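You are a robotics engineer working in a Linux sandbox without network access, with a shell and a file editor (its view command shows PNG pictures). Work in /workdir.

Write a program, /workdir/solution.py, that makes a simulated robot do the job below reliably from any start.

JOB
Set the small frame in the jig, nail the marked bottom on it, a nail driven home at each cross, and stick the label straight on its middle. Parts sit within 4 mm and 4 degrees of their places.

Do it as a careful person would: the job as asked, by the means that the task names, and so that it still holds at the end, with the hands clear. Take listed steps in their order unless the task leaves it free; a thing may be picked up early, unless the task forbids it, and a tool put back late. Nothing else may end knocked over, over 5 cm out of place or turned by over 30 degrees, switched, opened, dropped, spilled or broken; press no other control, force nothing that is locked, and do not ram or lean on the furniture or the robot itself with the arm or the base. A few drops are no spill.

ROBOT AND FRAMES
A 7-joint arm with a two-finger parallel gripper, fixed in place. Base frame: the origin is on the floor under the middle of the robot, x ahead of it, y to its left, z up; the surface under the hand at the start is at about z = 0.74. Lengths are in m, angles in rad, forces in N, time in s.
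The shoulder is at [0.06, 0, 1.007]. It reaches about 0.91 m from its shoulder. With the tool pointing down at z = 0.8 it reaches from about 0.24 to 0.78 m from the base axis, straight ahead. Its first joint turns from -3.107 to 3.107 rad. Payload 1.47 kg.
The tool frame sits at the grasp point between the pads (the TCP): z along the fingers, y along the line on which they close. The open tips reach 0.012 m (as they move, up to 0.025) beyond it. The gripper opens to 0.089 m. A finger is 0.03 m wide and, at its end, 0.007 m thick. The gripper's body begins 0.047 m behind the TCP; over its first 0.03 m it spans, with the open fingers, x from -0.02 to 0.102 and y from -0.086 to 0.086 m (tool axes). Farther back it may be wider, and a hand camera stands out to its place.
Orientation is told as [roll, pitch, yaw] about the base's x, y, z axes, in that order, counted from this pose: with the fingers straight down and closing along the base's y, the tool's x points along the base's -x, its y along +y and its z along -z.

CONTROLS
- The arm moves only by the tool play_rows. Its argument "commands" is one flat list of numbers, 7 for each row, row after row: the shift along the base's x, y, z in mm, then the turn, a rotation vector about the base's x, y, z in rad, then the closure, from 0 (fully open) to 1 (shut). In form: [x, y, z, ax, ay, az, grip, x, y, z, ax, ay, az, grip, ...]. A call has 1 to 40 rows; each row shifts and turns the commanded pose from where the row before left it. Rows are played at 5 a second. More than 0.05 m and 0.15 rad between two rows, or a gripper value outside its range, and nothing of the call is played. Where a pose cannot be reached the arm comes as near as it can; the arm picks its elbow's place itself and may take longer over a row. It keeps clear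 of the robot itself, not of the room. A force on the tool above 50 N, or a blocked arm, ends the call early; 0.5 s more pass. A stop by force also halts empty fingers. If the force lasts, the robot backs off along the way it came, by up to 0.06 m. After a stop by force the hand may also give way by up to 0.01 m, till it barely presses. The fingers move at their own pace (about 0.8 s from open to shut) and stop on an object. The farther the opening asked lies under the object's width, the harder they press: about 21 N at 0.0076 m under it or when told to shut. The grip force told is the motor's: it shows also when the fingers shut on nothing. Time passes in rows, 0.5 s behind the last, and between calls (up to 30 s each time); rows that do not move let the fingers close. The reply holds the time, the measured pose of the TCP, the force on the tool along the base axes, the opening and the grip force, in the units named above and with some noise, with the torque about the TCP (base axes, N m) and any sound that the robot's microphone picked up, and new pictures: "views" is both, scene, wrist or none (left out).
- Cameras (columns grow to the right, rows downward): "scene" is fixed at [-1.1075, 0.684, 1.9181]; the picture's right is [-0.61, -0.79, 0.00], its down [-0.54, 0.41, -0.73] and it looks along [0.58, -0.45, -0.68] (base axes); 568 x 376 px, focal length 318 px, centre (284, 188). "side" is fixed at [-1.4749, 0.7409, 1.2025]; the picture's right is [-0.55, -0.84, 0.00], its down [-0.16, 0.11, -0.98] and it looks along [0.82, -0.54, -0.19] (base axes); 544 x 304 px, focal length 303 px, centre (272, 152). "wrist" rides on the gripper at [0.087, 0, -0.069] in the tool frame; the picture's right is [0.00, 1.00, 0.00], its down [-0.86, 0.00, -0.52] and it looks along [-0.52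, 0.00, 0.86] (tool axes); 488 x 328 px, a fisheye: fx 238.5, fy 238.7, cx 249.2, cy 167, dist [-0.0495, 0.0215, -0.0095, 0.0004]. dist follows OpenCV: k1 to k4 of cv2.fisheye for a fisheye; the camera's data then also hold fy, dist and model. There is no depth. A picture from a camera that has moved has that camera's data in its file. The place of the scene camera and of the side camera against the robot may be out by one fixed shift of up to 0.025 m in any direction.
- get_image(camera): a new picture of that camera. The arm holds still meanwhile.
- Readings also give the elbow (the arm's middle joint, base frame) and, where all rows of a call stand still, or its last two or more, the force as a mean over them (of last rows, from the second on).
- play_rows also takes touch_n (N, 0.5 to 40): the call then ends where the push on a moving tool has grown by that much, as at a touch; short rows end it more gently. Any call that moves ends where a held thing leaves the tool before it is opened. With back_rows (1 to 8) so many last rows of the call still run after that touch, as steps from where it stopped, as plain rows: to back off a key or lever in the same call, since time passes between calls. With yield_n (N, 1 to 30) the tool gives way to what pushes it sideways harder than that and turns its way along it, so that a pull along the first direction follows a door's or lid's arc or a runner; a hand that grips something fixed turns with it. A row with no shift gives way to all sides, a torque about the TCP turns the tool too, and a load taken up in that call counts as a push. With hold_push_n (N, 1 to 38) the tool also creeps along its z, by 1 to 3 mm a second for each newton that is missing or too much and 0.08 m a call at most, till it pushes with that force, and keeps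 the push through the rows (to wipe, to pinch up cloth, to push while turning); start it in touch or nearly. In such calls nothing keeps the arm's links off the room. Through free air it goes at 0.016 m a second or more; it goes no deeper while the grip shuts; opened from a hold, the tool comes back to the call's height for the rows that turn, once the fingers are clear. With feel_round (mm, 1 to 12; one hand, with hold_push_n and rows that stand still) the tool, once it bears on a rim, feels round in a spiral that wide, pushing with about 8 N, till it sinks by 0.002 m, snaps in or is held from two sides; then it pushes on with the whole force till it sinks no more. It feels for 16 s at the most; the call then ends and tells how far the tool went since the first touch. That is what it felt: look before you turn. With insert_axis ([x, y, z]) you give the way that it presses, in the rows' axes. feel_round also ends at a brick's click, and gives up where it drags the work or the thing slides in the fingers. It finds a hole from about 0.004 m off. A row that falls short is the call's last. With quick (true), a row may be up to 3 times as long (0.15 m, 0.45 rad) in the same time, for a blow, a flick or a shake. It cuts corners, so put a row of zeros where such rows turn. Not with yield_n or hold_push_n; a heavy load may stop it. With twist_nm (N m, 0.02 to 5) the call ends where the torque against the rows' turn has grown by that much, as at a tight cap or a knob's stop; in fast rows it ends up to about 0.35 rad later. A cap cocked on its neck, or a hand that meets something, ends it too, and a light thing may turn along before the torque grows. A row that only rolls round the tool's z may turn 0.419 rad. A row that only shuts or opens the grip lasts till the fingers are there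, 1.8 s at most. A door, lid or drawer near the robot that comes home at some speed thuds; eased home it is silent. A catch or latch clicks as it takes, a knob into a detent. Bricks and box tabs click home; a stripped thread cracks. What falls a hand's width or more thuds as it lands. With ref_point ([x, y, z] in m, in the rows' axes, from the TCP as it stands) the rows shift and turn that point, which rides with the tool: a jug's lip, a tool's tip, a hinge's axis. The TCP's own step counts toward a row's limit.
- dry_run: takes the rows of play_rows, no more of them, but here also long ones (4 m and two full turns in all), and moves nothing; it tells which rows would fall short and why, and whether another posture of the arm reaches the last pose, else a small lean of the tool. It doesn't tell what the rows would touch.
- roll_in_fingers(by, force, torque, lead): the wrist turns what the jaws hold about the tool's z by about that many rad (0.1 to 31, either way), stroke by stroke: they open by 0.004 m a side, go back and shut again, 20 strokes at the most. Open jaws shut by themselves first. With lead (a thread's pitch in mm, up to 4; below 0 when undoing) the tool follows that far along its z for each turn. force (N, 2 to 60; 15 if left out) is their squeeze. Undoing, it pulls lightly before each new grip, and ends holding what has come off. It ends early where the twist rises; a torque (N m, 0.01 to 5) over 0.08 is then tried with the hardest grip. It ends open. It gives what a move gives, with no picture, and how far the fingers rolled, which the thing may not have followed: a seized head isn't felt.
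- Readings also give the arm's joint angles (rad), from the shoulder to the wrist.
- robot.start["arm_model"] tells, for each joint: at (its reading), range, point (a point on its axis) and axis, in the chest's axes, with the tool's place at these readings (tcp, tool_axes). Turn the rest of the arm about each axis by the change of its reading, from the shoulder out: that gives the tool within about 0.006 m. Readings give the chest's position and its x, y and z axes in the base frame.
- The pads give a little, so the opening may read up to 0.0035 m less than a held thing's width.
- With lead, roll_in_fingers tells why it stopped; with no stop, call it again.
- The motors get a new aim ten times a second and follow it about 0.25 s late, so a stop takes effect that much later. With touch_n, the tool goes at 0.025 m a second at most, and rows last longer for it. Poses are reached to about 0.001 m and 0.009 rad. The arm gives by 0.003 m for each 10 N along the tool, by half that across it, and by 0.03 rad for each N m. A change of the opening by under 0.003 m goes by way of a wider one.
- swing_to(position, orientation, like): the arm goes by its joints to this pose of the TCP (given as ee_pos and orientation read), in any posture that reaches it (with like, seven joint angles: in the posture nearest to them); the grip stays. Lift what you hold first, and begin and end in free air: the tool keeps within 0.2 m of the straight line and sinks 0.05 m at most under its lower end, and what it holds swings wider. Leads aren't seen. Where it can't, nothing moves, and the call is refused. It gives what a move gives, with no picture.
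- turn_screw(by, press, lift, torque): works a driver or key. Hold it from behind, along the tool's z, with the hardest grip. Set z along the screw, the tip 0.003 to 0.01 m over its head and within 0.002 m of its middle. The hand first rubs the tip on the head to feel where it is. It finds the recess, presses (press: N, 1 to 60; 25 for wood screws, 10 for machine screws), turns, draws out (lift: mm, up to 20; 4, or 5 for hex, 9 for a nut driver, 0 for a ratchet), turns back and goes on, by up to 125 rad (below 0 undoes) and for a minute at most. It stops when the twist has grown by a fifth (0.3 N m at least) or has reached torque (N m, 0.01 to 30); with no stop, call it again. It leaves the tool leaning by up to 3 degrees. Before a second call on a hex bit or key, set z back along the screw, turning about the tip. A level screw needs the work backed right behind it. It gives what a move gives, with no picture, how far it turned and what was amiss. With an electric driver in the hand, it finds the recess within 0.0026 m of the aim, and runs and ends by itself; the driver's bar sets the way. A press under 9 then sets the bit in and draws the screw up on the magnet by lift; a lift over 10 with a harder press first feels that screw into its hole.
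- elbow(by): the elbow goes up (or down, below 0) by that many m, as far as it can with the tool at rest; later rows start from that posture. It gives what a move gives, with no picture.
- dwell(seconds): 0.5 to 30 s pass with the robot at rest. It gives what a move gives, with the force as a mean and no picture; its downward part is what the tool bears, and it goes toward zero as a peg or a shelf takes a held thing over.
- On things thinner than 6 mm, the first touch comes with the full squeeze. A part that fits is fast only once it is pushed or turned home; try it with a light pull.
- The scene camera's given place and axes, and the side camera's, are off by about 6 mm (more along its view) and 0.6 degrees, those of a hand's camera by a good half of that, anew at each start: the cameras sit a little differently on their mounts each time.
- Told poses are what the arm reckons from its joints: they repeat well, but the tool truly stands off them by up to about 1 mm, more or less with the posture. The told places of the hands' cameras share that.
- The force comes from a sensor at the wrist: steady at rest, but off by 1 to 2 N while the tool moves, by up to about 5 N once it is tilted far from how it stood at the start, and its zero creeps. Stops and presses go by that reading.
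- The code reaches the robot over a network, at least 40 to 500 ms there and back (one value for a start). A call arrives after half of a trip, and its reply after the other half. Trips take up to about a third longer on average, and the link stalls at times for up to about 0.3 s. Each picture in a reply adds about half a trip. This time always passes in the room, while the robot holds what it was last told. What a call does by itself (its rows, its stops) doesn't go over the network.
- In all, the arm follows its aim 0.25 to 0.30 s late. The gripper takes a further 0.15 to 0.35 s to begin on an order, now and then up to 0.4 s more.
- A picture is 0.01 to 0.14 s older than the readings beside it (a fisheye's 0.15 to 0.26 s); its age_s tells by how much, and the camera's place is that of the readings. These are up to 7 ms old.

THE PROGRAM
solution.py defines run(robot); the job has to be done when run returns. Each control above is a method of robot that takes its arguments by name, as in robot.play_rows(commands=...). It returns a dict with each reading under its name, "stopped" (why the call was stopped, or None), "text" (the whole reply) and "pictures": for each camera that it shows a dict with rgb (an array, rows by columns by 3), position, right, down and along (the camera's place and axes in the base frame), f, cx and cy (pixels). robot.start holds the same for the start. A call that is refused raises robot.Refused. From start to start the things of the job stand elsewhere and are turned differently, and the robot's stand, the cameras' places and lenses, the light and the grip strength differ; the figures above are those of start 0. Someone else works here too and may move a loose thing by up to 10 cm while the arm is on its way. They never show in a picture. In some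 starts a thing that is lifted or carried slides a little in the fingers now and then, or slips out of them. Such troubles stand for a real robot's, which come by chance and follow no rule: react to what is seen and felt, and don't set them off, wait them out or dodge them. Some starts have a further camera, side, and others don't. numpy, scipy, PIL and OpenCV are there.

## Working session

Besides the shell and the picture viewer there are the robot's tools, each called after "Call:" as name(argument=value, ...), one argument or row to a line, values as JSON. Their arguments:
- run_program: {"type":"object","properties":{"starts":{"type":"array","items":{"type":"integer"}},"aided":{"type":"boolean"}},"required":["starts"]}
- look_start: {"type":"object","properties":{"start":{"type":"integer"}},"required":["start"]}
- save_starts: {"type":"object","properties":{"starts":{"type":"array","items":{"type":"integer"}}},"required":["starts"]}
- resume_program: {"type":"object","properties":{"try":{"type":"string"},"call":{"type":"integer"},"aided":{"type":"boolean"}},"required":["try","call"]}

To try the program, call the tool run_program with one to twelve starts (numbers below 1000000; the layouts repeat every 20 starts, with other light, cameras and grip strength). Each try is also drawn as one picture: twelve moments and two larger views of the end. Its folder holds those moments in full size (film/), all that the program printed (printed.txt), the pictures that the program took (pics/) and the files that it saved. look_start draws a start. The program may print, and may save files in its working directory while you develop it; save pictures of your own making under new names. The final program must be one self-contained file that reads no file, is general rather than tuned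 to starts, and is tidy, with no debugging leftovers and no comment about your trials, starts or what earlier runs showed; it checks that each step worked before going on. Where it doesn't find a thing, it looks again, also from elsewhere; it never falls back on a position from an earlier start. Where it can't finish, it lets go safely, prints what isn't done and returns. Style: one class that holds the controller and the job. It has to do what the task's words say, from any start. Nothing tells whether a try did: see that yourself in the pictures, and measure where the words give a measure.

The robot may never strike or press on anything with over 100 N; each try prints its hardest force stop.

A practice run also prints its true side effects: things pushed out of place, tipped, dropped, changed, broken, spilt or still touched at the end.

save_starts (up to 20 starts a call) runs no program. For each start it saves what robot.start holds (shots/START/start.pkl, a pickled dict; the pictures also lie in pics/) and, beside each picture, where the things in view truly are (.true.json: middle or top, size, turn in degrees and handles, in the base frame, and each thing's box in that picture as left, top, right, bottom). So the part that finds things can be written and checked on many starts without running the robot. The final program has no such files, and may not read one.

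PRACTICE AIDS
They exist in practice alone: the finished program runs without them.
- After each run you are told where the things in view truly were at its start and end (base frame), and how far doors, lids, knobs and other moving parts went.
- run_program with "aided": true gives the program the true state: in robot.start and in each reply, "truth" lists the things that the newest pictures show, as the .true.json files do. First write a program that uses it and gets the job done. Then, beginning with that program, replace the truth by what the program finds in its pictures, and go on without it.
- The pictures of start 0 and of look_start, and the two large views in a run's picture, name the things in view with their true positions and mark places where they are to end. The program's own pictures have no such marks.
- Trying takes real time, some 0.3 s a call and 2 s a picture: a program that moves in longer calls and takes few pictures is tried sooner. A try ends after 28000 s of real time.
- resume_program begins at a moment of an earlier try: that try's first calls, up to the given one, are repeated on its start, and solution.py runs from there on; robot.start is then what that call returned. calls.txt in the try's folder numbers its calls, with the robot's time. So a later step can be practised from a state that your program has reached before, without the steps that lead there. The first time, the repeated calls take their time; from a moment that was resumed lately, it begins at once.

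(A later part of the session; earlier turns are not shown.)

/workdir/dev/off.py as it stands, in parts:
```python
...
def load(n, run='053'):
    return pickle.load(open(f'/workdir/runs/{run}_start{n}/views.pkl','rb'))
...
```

```bash
cd /workdir/src; cat d_parts.py f_label.py
```

```text
    # The frame

    def is_seated(self, pose, height):
        """Whether a part lies square and level in the jig, with its top this high over the plate."""
        position, axes = relative(self.jig, pose)
        return (np.all(np.abs(position - [0, 0, height]) < [0.0025, 0.003, 0.003])
                and np.linalg.norm(turn_between(np.eye(3), axes)) < 0.025)

    def set_frame(self):
        frame = self.locate(FRAME)
        for _ in range(5):
            held = self.take_frame(frame)
            if held is not None:
                self.lower_frame(held)
            self.fingers(0.03)
            self.shift(0.07 * UP)
            self.fingers(0)
            frame = (self.locate(FRAME, frame[0]) if held is None
                     else self.locate(FRAME, self.jig[0], JIG.height))
            if self.is_seated(frame, FRAME.height):
                return
        raise Trouble("the frame does not sit in the jig")

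    def take_frame(self, frame):
        """Lifts the frame by its near wall. Returns the tool's pose in the frame's, or None."""
        hold = (np.array([0, -0.055, FINGERTIP - 0.025]), pointing_down(0))
        self.fingers(0.04)
        position, axes = combine(frame, hold)
        self.travel(position + 0.05 * UP, axes)
        if not self.still_lies(FRAME, frame):
            return None
        if not self.move(position, step=0.005, touch_n=4, rest=2):
            return None
        self.fingers(0)
        if not 0.008 < self.opening() < 0.016:
            return None
        grip = relative(self.tool(), frame)
        self.move(np.r_[self.aim[0][:2], self.jig[0][2] + STOP_HEIGHT + 0.06], step=0.02)
        self.move(*self.carrying((at(self.jig, 0, -0.006, STOP_HEIGHT + 0.066), self.jig[1]), grip),
                  step=0.025, rest=3)
        if self.opening() < 0.008:
            return None
        view = self.look()
        fits = [fit([view], FRAME, combine(self.tool(), (grip[0] + [0, 0, slid], grip[1])), "xyzuvw",
                    (12, 8, 5, 3, 2, 1.5)) for slid in (0, 0.006, 0.012, 0.018)]
        return relative(self.tool(), max(fits, key=lambda found: found[1])[0])

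    @staticmethod
    def carrying(pose, grip):
        """The tool's pose that gives a held part this pose."""
        axes = pose[1] @ grip[1].T
        return pose[0] - axes @ grip[0], axes

    def lower_frame(self, grip):
        """Dips one end between the stops, feels for the stop there, levels and lowers the frame."""
        along, away, _ = self.jig[1].T
        corner = np.array([FRAME.boxes[0][1], 0, -FRAME.height])
        grip = (at(grip, *corner), grip[1])
        start = at(self.jig, POCKET[0] - 0.005, -0.006, STOP_HEIGHT)
        tilted = self.jig[1] @ turn([0, 1, 0], 0.07)
        self.settle(*self.carrying((start + 0.008 * UP, tilted), grip))
        self.touch(-0.014 * UP, 3, 0.002)
        self.touch(0.009 * along, 1.5, 0.0005)
        corner = combine(self.tool(), grip)[0] - 0.001 * along
        self.aim = self.tool()
        self.move(*self.carrying((corner, self.jig[1]), grip), step=0.002)
        self.touch(-0.02 * UP, 4, 0.003)
        self.touch(0.012 * away, 3)
        self.shift(-0.001 * away)
        self.touch(-0.032 * UP, 5, 0.002)

    # The bottom

    def lay_bottom(self):
        bottom = self.locate(BOTTOM)
        for _ in range(3):
            laid = self.carry_bottom(bottom)
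            self.stand_upright(self.outward(self.aim[0]))
            self.fingers(0)
            bottom = (self.locate(BOTTOM, self.jig[0], 0.013) if laid
                      else self.locate(BOTTOM, bottom[0]))
            if np.linalg.norm(within(self.jig, bottom[0])[:2]) < 0.05:
                return self.square_bottom(bottom)
        raise Trouble("the bottom could not be brought to the jig")

    def carry_bottom(self, bottom):
        """Takes the bottom by its near edge and lets it down on the frame, far edge first."""
        width, thickness, depth = 2 * BOTTOM.boxes[0][3], -BOTTOM.boxes[0][4], 0.025

        def holding(edge, yaw, dip):
            axes = pointing_along(yaw, dip, 1)
            return edge + (depth - FINGERTIP) * axes[:, 2], axes

        yaw = heading(bottom[1][:, 1])
        joints = np.array([self.outward(bottom[0]) + 0.2, 0.1, 0.2, 2.1, -1.5, 0.8, 0.45])
        self.stand_upright(self.outward(bottom[0]))
        self.swing((at(bottom, 0, -0.13, 0.21), pointing_along(yaw, 0.5, 1)), joints)
        self.fingers(0.022)
        edge = at(bottom, 0, -width / 2, -thickness / 2)
        position, axes = holding(edge + 0.004 * UP, yaw, 0.3)
        self.move(position - 0.045 * level(yaw) + 0.08 * UP, axes, rest=2)
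        if not self.still_lies(BOTTOM, bottom):
            return False
        self.settle(position - 0.045 * level(yaw))
        if self.move(position, step=0.005, touch_n=3):
            self.move(*holding(edge + width * np.sin(0.13) * UP, yaw, 0.13), step=0.003)
            self.fingers(0)
        if not 0.003 < self.opening() < 0.01:
            self.fingers(0.022)
            self.move(position - 0.045 * level(yaw), step=0.01)
            self.shift(0.12 * UP)
            return False

        yaw, dip = heading(self.jig[1][:, 1]), 0.7
        rim = at(self.jig, 0, POCKET[1] - 0.024, FRAME.height)
        slope = pointing_along(yaw, dip, 1)
        near = rim - width * slope[:, 2] + thickness / 2 * np.cross(slope[:, 2], slope[:, 0]) * -1
        self.shift(0.05 * UP, step=0.01)
        self.move(*holding(np.r_[self.aim[0][:2], near[2] + 0.035], yaw, dip), step=0.02)
        self.move(*holding(near + 0.03 * UP, yaw, dip), step=0.025, rest=2)
        if self.opening() < 0.003:
            return False
        self.touch(-0.04 * UP, 1.5, 0.002)
        self.let_down(rim, yaw, dip, width, depth)
        return True

    def let_down(self, rim, yaw, dip, width, depth):
        """With the far edge on the rim, lowers the near edge on the lower finger and draws it out."""
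        axes = pointing_along(yaw, dip, 1)
        under = -np.sin(dip) * level(yaw) - np.cos(dip) * UP
        start = self.tool()[0]
        self.aim = self.tool()

        def near_edge(angle):
            return width * (np.sin(angle) * UP - np.cos(angle) * level(yaw))

        opening = 0.034
        self.fingers(opening)
        base = start - near_edge(dip) - (opening - 0.006) / 2 * under
        self.follow([(base + near_edge(angle), axes) for angle in np.linspace(dip - 0.12, -0.03, 8)],
                    step=0.004)
        self.shift(-0.035 * level(yaw), step=0.005)
        self.shift(0.1 * UP)

    def square_bottom(self, bottom):
        """Pushes the bottom off an end stop and against the far stop, and feels that it lies flat."""
        along, away, _ = self.jig[1].T
        axes = pointing_down(heading(away))
        top = FRAME.height - BOTTOM.boxes[0][4]
        for _ in range(4):
            x, y, _ = within(self.jig, bottom[0])
            if abs(x) > 0.002:
                side = np.sign(x)
                self.travel(at(self.jig, x + side * 0.125, y, STOP_HEIGHT + 0.0015 + FINGERTIP), axes, 0.11)
                self.touch(-side * along * (abs(x) + 0.0125), 6, 0.002)
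                self.shift(0.003 * side * along + 0.02 * UP)
            self.travel(at(self.jig, 0, y - 0.088, top - 0.008 + FINGERTIP), axes, 0.11)
            self.touch((0.02 - y) * away, 5, 0.002)
            self.shift(-0.005 * away)
            heights = [self.feel_height(at(self.jig, x, 0, top), axes) for x in (-0.08, 0.08)]
            bottom = self.locate(BOTTOM, self.jig[0], 0.013)
            if self.is_seated(bottom, top) and np.ptp(heights) < 0.0018:
                self.bottom = (np.r_[bottom[0][:2], np.mean(heights)], turn(UP, heading(bottom[1][:, 0])))
                return
        raise Trouble("the bottom does not lie square on the frame")

    # The label

    def stick_label(self):
        label = None
        for _ in range(4):
            label = self.find_label(label)
            side = self.peel_label(label)
            if side is not None:
                self.lay_label(side)
                return self.press_label()
        raise Trouble("the label does not come off the feeder")

    def find_label(self, last):
        self.stand_upright(self.outward(self.aim[0]))
        self.fingers(0)
        rough = last or self.spot(self.overview, LABEL, self.jig[0], 0.55)
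        position, axes = self.locate(LABEL, rough and rough[0])
        return np.r_[position[:2], self.bench + LABEL.height], turn(UP, heading(axes[:, 0]))

    @staticmethod
    def pinching(label, dip, side, fold=0.0, gap=0.007):
        """The tool's pose with the label's near third between the fingertips.

        The rest of the label is folded up about its far edge by this angle.
        """
        axes = pointing_along(heading(label[1][:, 1]), dip, side)
        crease = at(label, 0, 0.03 - 0.04 * np.cos(fold), 0.04 * np.sin(fold) - 0.0005)
        return crease - (FINGERTIP + gap) * axes[:, 2], axes

    def peel_label(self, label):
        """Bends up the label's free end and pulls steadily. Returns the camera's side, or None."""
        away = label[1][:, 1]
        side = -1 if np.sin(heading(away) - self.outward(label[0])) > 0 else 1
        self.fingers(0.026)
        position, axes = self.pinching(label, PEEL_DIP, side)
        self.travel(position - 0.03 * away + 0.05 * UP, axes, height=0.18)
        self.unloaded = self.force()
        if not self.still_lies(LABEL, label):
            return None
        position, axes = self.pinching(label, 0.55, side)
        self.move(position - 0.03 * away + 0.04 * UP, axes, step=0.02)
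        self.settle(position - 0.03 * away)
        if self.move(position, step=0.005, touch_n=3):
            self.settle(position)
            self.fingers(0)
        if self.holds_label():
            self.follow([self.pinching(label, dip, side) for dip in np.linspace(0.7, PEEL_DIP, 4)],
                        step=0.005, rest=3)
            start, axes = self.tool()
            for _ in range(80):
                if not self.holds_label() or np.linalg.norm(self.tool()[0] - start) > 0.006:
                    break
                missing = 6.8 - self.push() @ axes[:, 2]
                self.shift(-axes[:, 2] * np.clip(missing / 3500, -0.0008, 0.0008), rest=4)
            else:
                self.fingers(0.026)
        if not self.holds_label():
            self.fingers(0.026)
        self.shift(0.04 * UP - 0.03 * away, step=0.01, rest=2)
        return side if self.holds_label() else None

    def holds_label(self):
        return 0.00015 < self.opening() < 0.001

    def lay_label(self, side):
        """Sets the label's far edge on the bottom, lets the rest down, and draws the fingers off."""
        target = self.bottom
        position, axes = self.pinching(target, PEEL_DIP, side, PEEL_DIP, 0.0088)
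        self.travel(position + 0.01 * UP, axes, height=0.185)
        self.settle(position + 0.006 * UP)
        if not self.holds_label():
            raise Trouble("the label fell from the fingers")
        self.follow([self.pinching(target, PEEL_DIP, side, fold, 0.0088) for fold in np.linspace(PEEL_DIP, 0, 6)],
                    step=0.003, rest=3)
        self.fingers(0.01)
        self.shift(-0.025 * axes[:, 2], step=0.002)

    def press_label(self):
        """Presses each part of the label down with the fingertips, and checks where it sticks."""
        self.travel(at(self.bottom, z=FINGERTIP + 0.012), self.upright(), height=0.1)
        self.fingers(0)
        self.unloaded = self.force()
        for x in (0, 0.024, -0.024):
            for y in (0.02, 0, -0.02):
                above = at(self.bottom, x, y, FINGERTIP + 0.005)
                self.move(above, step=0.01, rest=1)
                depth = 12 / STIFFNESS
                self.shift(-(0.005 + depth) * UP - SAG * depth * level(self.outward(above)), step=0.004, rest=4)
                self.move(above, step=0.005)
        self.travel(at(self.bottom, z=0.1))
```

```bash
cd /workdir/src; cat proxy.py t_all.py t_nails.py; cd ..; ls dev; cat dev/drv.py dev/logs.sh dev/w.sh; ls | head -30; ls tries | tail -30
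```

```text
# ---- development only
import sys, pickle
np.set_printoptions(precision=4, suppress=True, linewidth=170)
LOG = []
def log(*a):
    LOG.append(' '.join(str(x) for x in a)); open('log.txt', 'w').write('\n'.join(LOG) + '\n')
LOW = {'follow','move','shift','rest','settle','travel','fingers','run','look','swing','look_at','look_down_on','<listcomp>','call','main','<module>','load','do','g','bear','press'}
class Proxy:
    def __init__(s, robot):
        s.r = robot; s.start = robot.start; s.Refused = robot.Refused; s.job = None; s.n = 0; s.last = ''
        if 'arm_model' not in s.start:
            s.start = dict(robot.dwell(seconds=0.5)); s.start['arm_model'] = pickle.load(open('/workdir/shots/0/start.pkl', 'rb'))['arm_model']
    def rel(s, p):
        j = s.job.jig if s.job is not None and s.job.jig is not None else (np.zeros(3), np.eye(3))
        d = (np.array(p) - j[0] * [1, 1, 0]) @ j[1] * 1e3
        return f"({d[0]:.1f},{d[1]:.1f},{d[2]:.1f})", j
    def __getattr__(s, name):
        def call(**k):
            r = getattr(s.r, name)(**k); s.n += 1
            f = sys._getframe(1); who = []
            while f is not None and len(who) < 2:
                if f.f_code.co_name not in LOW and f.f_globals is globals(): who.append(f.f_code.co_name)
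                f = f.f_back
            line = f"{s.n} {'<'.join(who)} "
            if 'ee_pos' in r:
                t, j = s.rel(r['ee_pos']); F = np.array(r.get('mean force', r['force'])) @ j[1]
                line += f"t{r['time_s']:.0f} T{t} F({F[0]:.1f},{F[1]:.1f},{F[2]:.1f}) w{r['gripper_width']*1e3:.1f} g{r['finger_force']:.0f}"
                if 'press_down' in who: line += f" e{(r['ee_pos'][2] - s.job.aim[0][2]) * 1e3:.1f}"
                if name == 'swing_to' or r['stopped']: line += f" q{np.round(r['joint angles'],2)} {(r['stopped'] or '')[:130]}"
                if r.get('heard'): line += f" HEARD {r['heard']}"
                for t in r.get('truth', []):
                    if 'nail' in t['name'] and np.linalg.norm(np.array(t['centre']) - r['ee_pos']) < 0.06 and t['centre'][2] > 0.78: line += f" n{s.rel(t['centre'])[0]}t{t['tilt']}z{t['foot_top_z'][0]}"
            else:
                line += name + ' ' + (r.get('text', '')[:300].replace('\n', '|') if name == 'dry_run' else '')
                for t in r.get('truth', []):
                    if any(n in t['name'] for n in SHOW) and not ('nail' in t['name'] and abs(t['centre'][2] - 0.774) < 0.002):
                        j = s.rel(t['centre']); line += f" | {t['name'].split()[-1]}{j[0]} y{t['yaw']-np.degrees(heading(j[1][1][:,0])):.0f} t{t['tilt']}"
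            log(line)
            return r
        return call
SHOW = ['frame', 'bottom', 'nail', 'paper']
def pose_text(px, pose):
    t, j = px.rel(pose[0]); return f"{t} y{np.degrees(heading(pose[1][:,0])-heading(j[1][:,0])):.1f} t{np.degrees(np.arccos(min(1,pose[1][2,2]))):.1f}"
def spy(px):
    g = globals(); fit0, search0 = g['fit'], g['search']
    def fit1(views, part, *a, **k):
        r = fit0(views, part, *a, **k); log(f"   fit {part.name} {pose_text(px, r[0])} share {r[1]:.2f}", '' if r[2] is None else r[2] * 1e3); return r
    def search1(views, part, *a, **k):
        r = search0(views, part, *a, **k); log(f"   search {part.name}", r and pose_text(px, r)); return r
    g['fit'], g['search'] = fit1, search1
def start(robot):
    px = Proxy(robot); px.job = TrayJob(px); spy(px); return px.job, px
def true_layout(job, robot):
    tr = {t['name']: t for t in robot.start['truth']}
    for t in robot.get_image(camera='scene')['truth']: tr[t['name']] = t
    b = tr['marked bottom']; R = turn(UP, np.radians(b['yaw']))
    job.jig = (np.r_[b['centre'][:2], 0.752] + R @ [0.2995, -0.0603, 0], R)
    return tr
def layout0(job):
    R = turn(UP, np.radians(-45)); job.jig = (np.array([0.154, 0.748, 0.752]) + R @ [0.2995, -0.0603, 0], R)
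    job.closure = max(0, 1 - job.opening() / FULL_OPENING)
def true_nail(job, near, within_=0.03):
    ts = [t for t in job.reply.get('truth', []) if 'nail' in t['name'] and np.linalg.norm((np.array(t['centre']) - near)[:2]) < within_]
    return min(ts, key=lambda t: np.linalg.norm((np.array(t['centre']) - near)[:2])) if ts else None
def fine(job, p, tol=0.00025):
    job.move(p, rest=2)
    for k in range(12):
        e = p - job.tool()[0]
        if abs(e[2]) < tol and np.linalg.norm(e) < 0.0012: break
        job.shift(e * 0.8, rest=1)
    job.aim = (p, job.aim[1])
def keep(job):
    pickle.dump({k: v for k, v in vars(job).items() if k not in ('robot', 'reply') and not callable(v)} | {'joints': job.reply['joint angles']}, open('state.pkl', 'wb'))
def restore(robot):
    import glob
    job, px = start(robot); here = job.tool()[0]
    for f in sorted(glob.glob('/workdir/runs/*/state.pkl'), reverse=True):
        s = pickle.load(open(f, 'rb'))
        if np.abs(np.array(s.pop('joints')) - robot.start['joint angles']).max() < 0.0015: vars(job).update(s); return job, px
    raise RuntimeError('no state')
def spy_nails(job, px, names):
    def spy_on(name):
        f = getattr(job, name)
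        def g(*a):
            n0 = px.n; r = f(*a); job.follow([], rest=1, views='wrist'); tip = at(job.tool(), z=FINGERTIP); t = true_nail(job, tip, 0.03)
            log(f"RES {name} {px.n - n0} calls t{job.reply['time_s']:.0f} ->", r if r is None or isinstance(r, bool) else 'ok', f"w{job.opening()*1e3:.1f} g{job.reply['finger_force']:.0f}", t and f"{px.rel(t['centre'])[0]} t{t['tilt']} {t['foot_top_z']} hand{np.round(within(job.tool(), np.array(t['centre']))*1e3,1)}")
            return r
        setattr(job, name, g)
    for name in names: spy_on(name)
def lab(job, px, tag):
    job.follow([], rest=1, views='wrist')
    t = [t for t in job.reply.get('truth', []) if t['name'] == 'paper label']
    if t: t = t[0]; log('RES', tag, f"t{job.reply['time_s']:.0f}", np.round(within(job.bottom, np.array(t['centre'])) * 1e3, 1), f"y{t['yaw'] - np.degrees(heading(job.bottom[1][:, 0])):.1f} t{t['tilt']}", t['foot_top_z'], 'hand', np.round(within(job.tool(), np.array(t['centre'])) * 1e3, 1), job.opening())
def run(robot):
    job, px = start(robot)
    spy_nails(job, px, ('start_nail', 'drive_home', 'lift_by_head', 'regrip_at_edge'))
    for name in ('peel_label', 'lay_label', 'press_label'):
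        def wrap(f, name):
            def g(*a):
                r = f(*a); lab(job, px, f'{name} {r}'); return r
            return g
        setattr(job, name, wrap(getattr(job, name), name))
    job.find_jig(); job.set_frame(); job.lay_bottom(); keep(job); log('RES parts', px.n, job.reply['time_s'])
    for step in (job.nail_bottom, job.stick_label):
        try: step()
        except Trouble as e: log('RES TROUBLE', e); job.fingers(0.012); job.shift(0.05 * UP)
    job.look_down_on(job.jig[0], 0.2)
def spy_nails(job, px, names):
    def spy_on(name):
        f = getattr(job, name)
        def g(*a):
            n0 = px.n; r = f(*a); job.follow([], rest=1, views='wrist'); tip = at(job.tool(), z=FINGERTIP); t = true_nail(job, tip, 0.03)
            log(f"RES {name} {px.n - n0} calls t{job.reply['time_s']:.0f} ->", r if r is None or isinstance(r, bool) else 'ok', f"w{job.opening()*1e3:.1f} g{job.reply['finger_force']:.0f}", t and f"{px.rel(t['centre'])[0]} t{t['tilt']} {t['foot_top_z']} hand{np.round(within(job.tool(), np.array(t['centre']))*1e3,1)}")
            return r
        setattr(job, name, g)
    for name in names: spy_on(name)
def run(robot):
    job, px = restore(robot)
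    spy_nails(job, px, ('start_nail', 'drive_home', 'lift_by_head', 'regrip_at_edge'))
    try: job.nail_bottom()
    except Trouble as e: log('RES TROUBLE', e)
    job.look_down_on(job.jig[0], 0.2); keep(job)
all.sh
base.py
blk.py
cal0.npy
crop.py
drop.py
drv.py
drv2.py
edges.py
exp1.py
exp2.py
exp3.py
exp4.py
exp5.py
kin.py
l.sh
lab.py
labtest.py
labtest2.py
logs.sh
mont.py
names.py
o.png
off.py
ortho.py
rel.py
seam.sh
seat.py
sh2.sh
show.sh
sn.py
t1.py
t2.py
t3.py
t4.py
t5.py
t6.py
t7.py
t8.py
v.sh
vis.py
w.sh
import re,sys,glob
N=int(sys.argv[2]); M=int(sys.argv[3]) if len(sys.argv)>3 else 9
for d in sorted(glob.glob(f'/workdir/runs/{sys.argv[1]}*')):
    L=open(d+'/log.txt').read().split('\n'); k=0
    for i,l in enumerate(L):
        if l.startswith('RES start_nail') and '-> ok' in l:
            k+=1
            if k>M: break
            out=[]
            for m in L[i+1:i+40]:
                if m.startswith('RES'): break
                if 'press_down' in m or ('touch<drive' in m and 'stopped' not in m):
                    T=[float(x) for x in re.search(r'T\(([^)]*)\)',m).group(1).split(',')]; F=[float(x) for x in re.search(r'F\(([^)]*)\)',m).group(1).split(',')]
                    ns=[([float(x) for x in a.split(',')],t,z) for a,t,z in re.findall(r' n\(([^)]*)\)t(\d+)z([\d.]+)',m)]
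                    if not ns: continue
                    n,t,z=min(ns,key=lambda q:abs(q[0][0]-T[0])+abs(q[0][1]-T[1]))
                    out.append(f"[{T[1]-n[1]:.1f} F{F[1]:.1f},{F[2]:.0f} t{t} d{804-float(z)*1e3:.0f} p{float(z)*1e3+25.6-(T[2]-25.2):.0f}]")
                    if len(out)>=N: break
            print(d[-7:].strip('_sta'),k,''.join(out))
for D in $(ls -d /workdir/runs/* | tail -$1); do echo "=== $(basename $D)"; cat $D/log.txt; done
# w.sh RUNDIR FROM TO [width]: compact lines by call number
grep -v "   fit\|   search" /workdir/runs/$1/log.txt | sed 's/ q\[[^]]*\] stopped in row/ STOP/; s/: the force on the tool changed.*/ touch/; s/the arm was blocked.*measured one/BLOCKED/; s/get_image//; s/<nail_bottom//; s/<fetch_stray_nail//; s/start_nail/sn/; s/press_down<drive_home/pd/; s/drive_home/dh/' | awk -v a=$2 -v b=$3 '($1+0>=a && $1+0<=b)' | cut -c1-${4:-100}
__pycache__
build.sh
dev
pics
runs
shots
solution.py
src
start0ls: cannot access 'tries': No such file or directory
```

```bash
cd /workdir; cat src/t_ladder0.py; echo ------; cat src/t_seam0.py; ls runs | tail -15; ls runs/089_start3 | head; python3 - <<'E'
import json,glob
f=sorted(glob.glob('/workdir/shots/0/**/*.true.json',recursive=True))+sorted(glob.glob('/workdir/pics/*true.json'))[:3]
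print(f)
seen=set()
for g in f:
    d=json.load(open(g))
    for t in (d if isinstance(d,list) else d.get('things',d)):
        if isinstance(t,dict) and t['name'] not in seen and 'nail' not in t['name'][:8]:
            seen.add(t['name']); print({k:v for k,v in t.items() if k!='box'})
E
```

```text
def run(robot):
    job, px = restore(robot); out = []; B = job.bottom; u, v = B[1][:, 0], B[1][:, 1]
    blk = (at(job.jig, 0.2453, -0.025, 0.018), job.jig[1])
    for (x, y), (hx, hy), (th, wide, side, pit, step) in zip(CROSSES, HOLES, CASES):
        C = at(B, x, y * 0.9); C[2] = 0.804; A = pointing_down(heading(side * u)); lean = -np.sign(y) * v
        job.nails = [(at(blk, hx, hy, -0.0045), at(blk, hx, hy, 0.0166))]; job.take_nail(A)
        R = turn(np.cross(UP, lean), th) @ A @ turn([0, 1, 0], pit); z = R[:, 2]; s = f"RES th{th} w{wide} side{side} pit{pit}:"
        if not job.travel(C - z * (FINGERTIP + 0.018), R, height=0.11): out.append(s + 'lost'); continue
        job.follow([], rest=2, views='wrist'); job.touch(0.012 * z, 1.0)
        def show():
            t = true_nail(job, C); d = t and np.array(t['centre']) - C
            return f" L{(0.0256 + (job.fingertip() - C) @ z)*1e3:.0f}" + (f"({d@lean*1e3:.0f},{d@u*1e3:.1f})t{t['tilt']}" if t else '')
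        s += show(); job.fingers(wide); s += show(); job.aim = job.tool()
        while 0.0256 + (job.fingertip() - C) @ z > 0.0045:
            job.shift(-z * 0.0025, step=step, rest=1); s += show()
        job.fingers(0); s += ' shut' + show(); out.append(s)
        job.fingers(0.02); job.shift(UP * 0.04)
    for o in out: log(o)
------
def run(robot):
    job, px = restore(robot); out = []; B = job.bottom; u, v = B[1][:, 0], B[1][:, 1]
    blk = (at(job.jig, 0.2453, -0.025, 0.018), job.jig[1])
    for (x, y), (hx, hy), (th, pit, hr, step) in zip(CROSSES, HOLES, CASES):
        C = at(B, x, y); C[2] = 0.804; e = -v; rad = level(job.outward(C)); s = f"RES th{th} pit{pit} hr{hr}: "
        R = pointing_down(heading(u)) @ turn([0, 1, 0], pit); z0 = R.T @ -UP
        exit0 = np.array([np.sign(z0[0]) * min(0.011, 0.04 * abs(pit)), 0, FINGERTIP])
        L = 0.0145 - (0.015 - abs(exit0[0])) * abs(np.sin(pit)); tip0 = exit0 + (0.0256 - L) * z0
        job.fingers(0.012); P = at(blk, hx, hy, -0.009) - R @ tip0
        job.travel(P + UP * 0.025, R, height=0.11); job.settle(P); job.fingers(0); g = job.reply['finger_force']
        job.shift(UP * 0.015, step=0.005)
        R = turn(np.cross(UP, -e), th) @ R; z = R @ z0; P = C - R @ tip0
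        if not job.travel(P - z * 0.01, R, height=0.11): out.append(s + 'lost'); continue
        job.settle(P - z * 0.008); F0 = job.force(); job.follow([], rest=2, views='wrist'); job.touch(z * 0.012)
        d0 = (at(job.tool(), *tip0) - C) @ z; s += f"slid{-d0*1e3:.1f}"
        def depth(): return (L + (at(job.tool(), *tip0) - C) @ z) * z0[2]
        def error():
            d = C - at(job.tool(), *tip0); d = d - z * (d @ z); F = job.force() - F0
            if hr is not None and F[2] > 4: d = d - e * (d @ e) - e * (hr * F[2] - F @ e) / 1500
            return d
        for k in range(14):
            job.shift(0.7 * error() + z * 0.0015 - rad * 0.0004 * (0 < job.force()[2] < 7), rest=2)
            if depth() > 0.0145: break
        last = ''
        for k in range(30):
            job.shift(0.5 * error() + z * step, rest=2); F = job.force() - F0
            if f"{depth()*1e3:.1f}" != last or F[2] > Fl + 0.5: s += f" {depth()*1e3:.1f}:{F[2]:.1f}"
            last = f"{depth()*1e3:.1f}"; Fl = F[2]
            t = true_nail(job, C)
            if t is None: s += ' gone'; break
            if t['foot_top_z'][0] < 0.8025 - th * 0.004: s += ' BIT'; break
            if depth() > 0.022 or F[2] > 13.5: break
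        t = true_nail(job, C)
        out.append(s + (f" H{F@e:.1f},{F@u:.1f} t{t['tilt']} {t['foot_top_z']} g{g:.0f}" if t else ''))
        job.aim = job.tool(); job.shift(UP * 0.0005, rest=2); F = job.force() - F0; p0 = job.tool()[0]; s = f"RES     test {F[2]:.1f},{F@v:.1f}:"
        for k in range(5):
            job.shift(v * 0.001, rest=2); F = job.force() - F0; s += f" {(job.tool()[0]-p0)@v*1e3:.1f}>{F@v:.1f},{F[2]:.1f}"
        job.shift(-v * 0.005, rest=2); t = true_nail(job, C); out.append(s + (f" t{t['tilt']} {t['foot_top_z']}" if t else ''))
        job.aim = job.tool(); job.fingers(0.02); job.shift(UP * 0.04)
    for o in out: log(o)
088_start6
088_start7
088_start8
089_start0
089_start1
089_start11
089_start12
089_start2
089_start260
089_start3
089_start4
089_start5
089_start6
089_start7
089_start8
calls.txt
film
film.png
log.txt
pics
printed.txt
solution.py
state.pkl
['/workdir/shots/0/pics/000_scene.true.json', '/workdir/shots/0/pics/000_side.true.json', '/workdir/shots/0/pics/000_wrist.true.json']
{'name': 'small frame', 'centre': [0.034, 0.636, 0.763], 'size': [0.211, 0.122, 0.046], 'yaw': -62.0, 'tilt': 0, 'foot_top_z': [0.74, 0.786]}
{'name': 'marked bottom', 'centre': [0.154, 0.748, 0.788], 'size': [0.21, 0.121, 0.006], 'yaw': -45.0, 'tilt': 0, 'foot_top_z': [0.785, 0.791]}
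{'name': 'paper label', 'centre': [0.655, 0.373, 0.816], 'size': [0.07, 0.06, 0.0], 'yaw': -27.0, 'tilt': 0, 'foot_top_z': [0.815, 0.816]}
{'name': 'peen hammer', 'centre': [0.436, 0.17, 0.788], 'size': [0.219, 0.023, 0.095], 'yaw': -45.0, 'tilt': 0, 'foot_top_z': [0.74, 0.836]}
{'name': 'label feeder', 'centre': [0.679, 0.42, 0.777], 'size': [0.12, 0.118, 0.075], 'yaw': -27.0, 'tilt': 0, 'foot_top_z': [0.74, 0.815]}
```

```bash
cd /workdir; python3 dev/drv.py 089 7 3 | cut -c1-230
```

```text
rt0 1 [4.2 F-0.2,1 t4 d2 p1][3.9 F0.2,4 t3 d2 p1][3.9 F-0.0,9 t4 d3 p0][4.0 F0.5,12 t2 d1 p6][4.0 F1.7,15 t4 d2 p7][4.8 F1.3,18 t4 d4 p7][5.1 F0.9,21 t4 d6 p8]
rt1 1 [3.9 F0.8,0 t5 d3 p-0][3.8 F1.0,4 t5 d3 p0][4.2 F2.0,10 t4 d2 p0][3.8 F2.6,15 t6 d2 p1][4.3 F2.1,15 t4 d3 p5][4.5 F2.2,19 t4 d4 p6][4.3 F2.5,23 t4 d6 p6]
rt1 2 [4.0 F0.1,0 t4 d3 p-0][3.8 F0.7,3 t4 d3 p0][5.0 F1.0,10 t6 d2 p0][5.0 F2.2,14 t8 d2 p1][5.0 F3.2,17 t9 d4 p1][5.5 F2.3,21 t11 d6 p2][5.8 F1.2,26 t12 d6 p2]
rt1 3 [4.3 F0.1,1 t4 d3 p1][3.8 F0.8,3 t3 d3 p1][4.2 F1.7,8 t3 d3 p1][4.7 F1.3,11 t2 d1 p6][5.0 F2.1,15 t4 d2 p8][4.8 F1.8,18 t4 d4 p7][4.7 F1.1,22 t5 d6 p8]
rt11 1 [4.4 F-0.2,1 t4 d4 p-0][4.4 F-0.3,4 t4 d4 p0][3.9 F-0.8,10 t5 d4 p1][5.2 F0.2,13 t4 d2 p6][5.9 F1.1,18 t4 d3 p6][6.1 F1.0,22 t5 d6 p6][5.6 F-1.0,30 t7 d6 p6]
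rt2 1 [-2.0 F0.1,0 t94 d2 p6][-2.1 F0.1,0 t94 d2 p6]
rt2 2 [4.3 F0.2,0 t4 d3 p-0][4.5 F0.1,4 t5 d3 p0][4.2 F1.3,11 t4 d2 p0][5.3 F1.5,15 t3 d2 p1][5.6 F1.2,19 t5 d4 p2][5.4 F1.5,23 t5 d6 p2][5.8 F0.0,31 t7 d6 p2]
rt2 3 [4.9 F0.2,1 t4 d2 p0][4.7 F0.4,4 t4 d3 p-0][5.3 F1.1,11 t3 d1 p2][7.0 F0.6,13 t39 d1 p8][7.7 F0.3,0 t88 d1 p20][7.5 F0.9,2 t88 d1 p24][7.4 F-0.3,11 t87 d1 p24]
rt260 1 
rt260 2 [3.4 F0.3,2 t5 d0 p-0][3.4 F0.4,4 t6 d0 p-0][3.4 F1.0,9 t6 d1 p-0][3.1 F1.5,13 t8 d2 p-0][3.9 F1.9,16 t9 d4 p0][3.7 F1.8,20 t11 d6 p1][4.0 F1.4,26 t11 d6 p1]
rt260 3 [4.7 F-0.0,0 t2 d3 p-0][4.6 F0.1,3 t2 d3 p0][4.6 F0.7,9 t3 d3 p0][5.2 F1.0,12 t2 d2 p4][5.6 F2.2,15 t4 d2 p6][6.0 F1.2,19 t5 d5 p5][5.8 F0.8,24 t6 d6 p6]
rt3 1 [4.6 F-0.2,0 t5 d3 p0][4.6 F-0.1,3 t5 d3 p1][4.4 F-0.9,9 t1 d0 p5][4.4 F0.6,11 t1 d2 p5][5.9 F1.8,14 t7 d2 p8][6.0 F0.8,18 t8 d4 p8][5.8 F2.0,22 t8 d6 p8]
rt4 1 [4.6 F0.1,-0 t5 d3 p0][4.4 F0.6,3 t4 d3 p1][4.3 F0.6,8 t5 d4 p0][4.5 F0.9,12 t3 d2 p5][5.2 F1.3,16 t4 d2 p6][5.0 F1.0,19 t4 d5 p6][4.7 F1.9,23 t4 d6 p6]
rt4 2 [4.6 F0.4,-0 t4 d3 p-0][4.5 F0.6,3 t4 d3 p-0][5.0 F1.1,9 t5 d1 p1][5.2 F1.5,14 t3 d2 p1][7.7 F-0.4,17 t88 d1 p11][9.3 F0.3,-0 t88 d1 p3][7.7 F0.5,-1 t88 d1 p8]
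rt4 3 [3.2 F0.3,0 t4 d3 p0][3.6 F-0.6,3 t5 d3 p1][3.3 F0.4,7 t5 d3 p1][3.2 F-0.3,11 t5 d2 p5][4.2 F1.2,16 t1 d2 p6][4.1 F0.7,19 t1 d5 p6][3.7 F1.7,24 t2 d6 p5]
rt5 1 [4.5 F-0.2,1 t5 d3 p-0][5.1 F0.1,4 t5 d3 p0][4.5 F0.6,10 t3 d1 p1][4.6 F1.1,15 t2 d2 p1][4.3 F1.5,19 t3 d4 p1][4.8 F0.9,22 t4 d6 p2][5.0 F-0.2,28 t5 d6 p2]
rt6 1 [3.9 F0.2,1 t4 d2 p0][3.9 F0.3,4 t4 d3 p-0][4.6 F1.1,10 t3 d2 p0][7.8 F0.6,13 t12 d2 p8][7.5 F-1.4,16 t11 d2 p8][6.5 F-1.1,20 t12 d5 p8][6.3 F-0.2,24 t14 d6 p9]
rt7 1 
rt7 2 [2.7 F-0.2,0 t90 d1 p8][2.8 F-0.1,0 t90 d1 p7]
rt7 3 [3.2 F-0.1,0 t92 d1 p7][3.2 F0.1,0 t92 d1 p7]
rt8 1 [3.6 F0.4,3 t4 d0 p0][3.5 F0.2,4 t4 d0 p1][3.7 F1.1,9 t5 d0 p1][4.7 F1.8,14 t7 d2 p0][5.0 F2.0,18 t8 d4 p1][5.0 F1.3,22 t10 d6 p2][4.8 F0.7,29 t11 d6 p2]
```

```bash
cd /workdir; ls runs/089_start3/pics | head -40; cat dev/crop.py; grep -n "hammer" runs/089_start3/printed.txt | head; python3 - <<'E'
import json,glob
d=json.load(open('/workdir/shots/0/pics/000_wrist.true.json'))
for t in (d if isinstance(d,list) else d.get('things',d)): print(t)
E
```

```text
000_scene.json
000_scene.png
000_side.json
000_side.png
000_wrist.json
000_wrist.png
007_wrist.json
007_wrist.png
010_wrist.json
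010_wrist.png
012_wrist.json
012_wrist.png
015_wrist.json
015_wrist.png
017_wrist.json
017_wrist.png
020_wrist.json
020_wrist.png
022_wrist.json
022_wrist.png
025_wrist.json
025_wrist.png
027_wrist.json
027_wrist.png
030_wrist.json
030_wrist.png
032_wrist.json
032_wrist.png
035_wrist.json
035_wrist.png
037_wrist.json
037_wrist.png
040_wrist.json
040_wrist.png
046_wrist.json
046_wrist.png
054_wrist.json
054_wrist.png
079_wrist.json
079_wrist.png
import sys,pickle,numpy as np,cv2
x0,y0,x1,y1,sc,cols=map(int,sys.argv[1:7]); fs=sys.argv[7:]
ims=[]
for f in fs:
    a=pickle.load(open(f,'rb'))['pictures']['wrist']['rgb'][y0:y1,x0:x1,::-1] if f.endswith('pkl') else cv2.imread(f)[y0:y1,x0:x1]
    a=cv2.resize(((a/255.)**0.75*255).astype(np.uint8),None,fx=sc,fy=sc,interpolation=cv2.INTER_CUBIC); cv2.putText(a,f.split('/')[-1],(2,12),0,0.45,(0,255,255),1); ims.append(a)
h,w=ims[0].shape[:2]; M=np.zeros((h*((len(ims)+cols-1)//cols),w*cols,3),np.uint8)
for k,a in enumerate(ims): M[k//cols*h:k//cols*h+h,k%cols*w:k%cols*w+w]=a
cv2.imwrite('/tmp/a.png',M)
{'name': 'small frame', 'centre': [0.034, 0.636, 0.763], 'size': [0.211, 0.122, 0.046], 'yaw': -62.0, 'tilt': 0, 'foot_top_z': [0.74, 0.786], 'box': [410, -54, 471, 8]}
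{'name': 'marked bottom', 'centre': [0.154, 0.748, 0.788], 'size': [0.21, 0.121, 0.006], 'yaw': -45.0, 'tilt': 0, 'foot_top_z': [0.785, 0.791], 'box': [460, 3, 494, 72]}
{'name': 'paper label', 'centre': [0.655, 0.373, 0.816], 'size': [0.07, 0.06, 0.0], 'yaw': -27.0, 'tilt': 0, 'foot_top_z': [0.815, 0.816], 'box': [307, 216, 341, 249]}
{'name': 'peen hammer', 'centre': [0.436, 0.17, 0.788], 'size': [0.219, 0.023, 0.095], 'yaw': -45.0, 'tilt': 0, 'foot_top_z': [0.74, 0.836], 'box': [171, 59, 280, 167]}
{'name': 'label feeder', 'centre': [0.679, 0.42, 0.777], 'size': [0.12, 0.118, 0.075], 'yaw': -27.0, 'tilt': 0, 'foot_top_z': [0.74, 0.815], 'box': [306, 188, 384, 260]}
```

```bash
cd /workdir; python3 dev/crop.py 0 0 488 328 2 2 runs/089_start3/pics/030_wrist.png runs/089_start3/pics/012_wrist.png start0/pics/000_wrist.png runs/089_start3/pics/015_wrist.png
```

```text
(no output)
```

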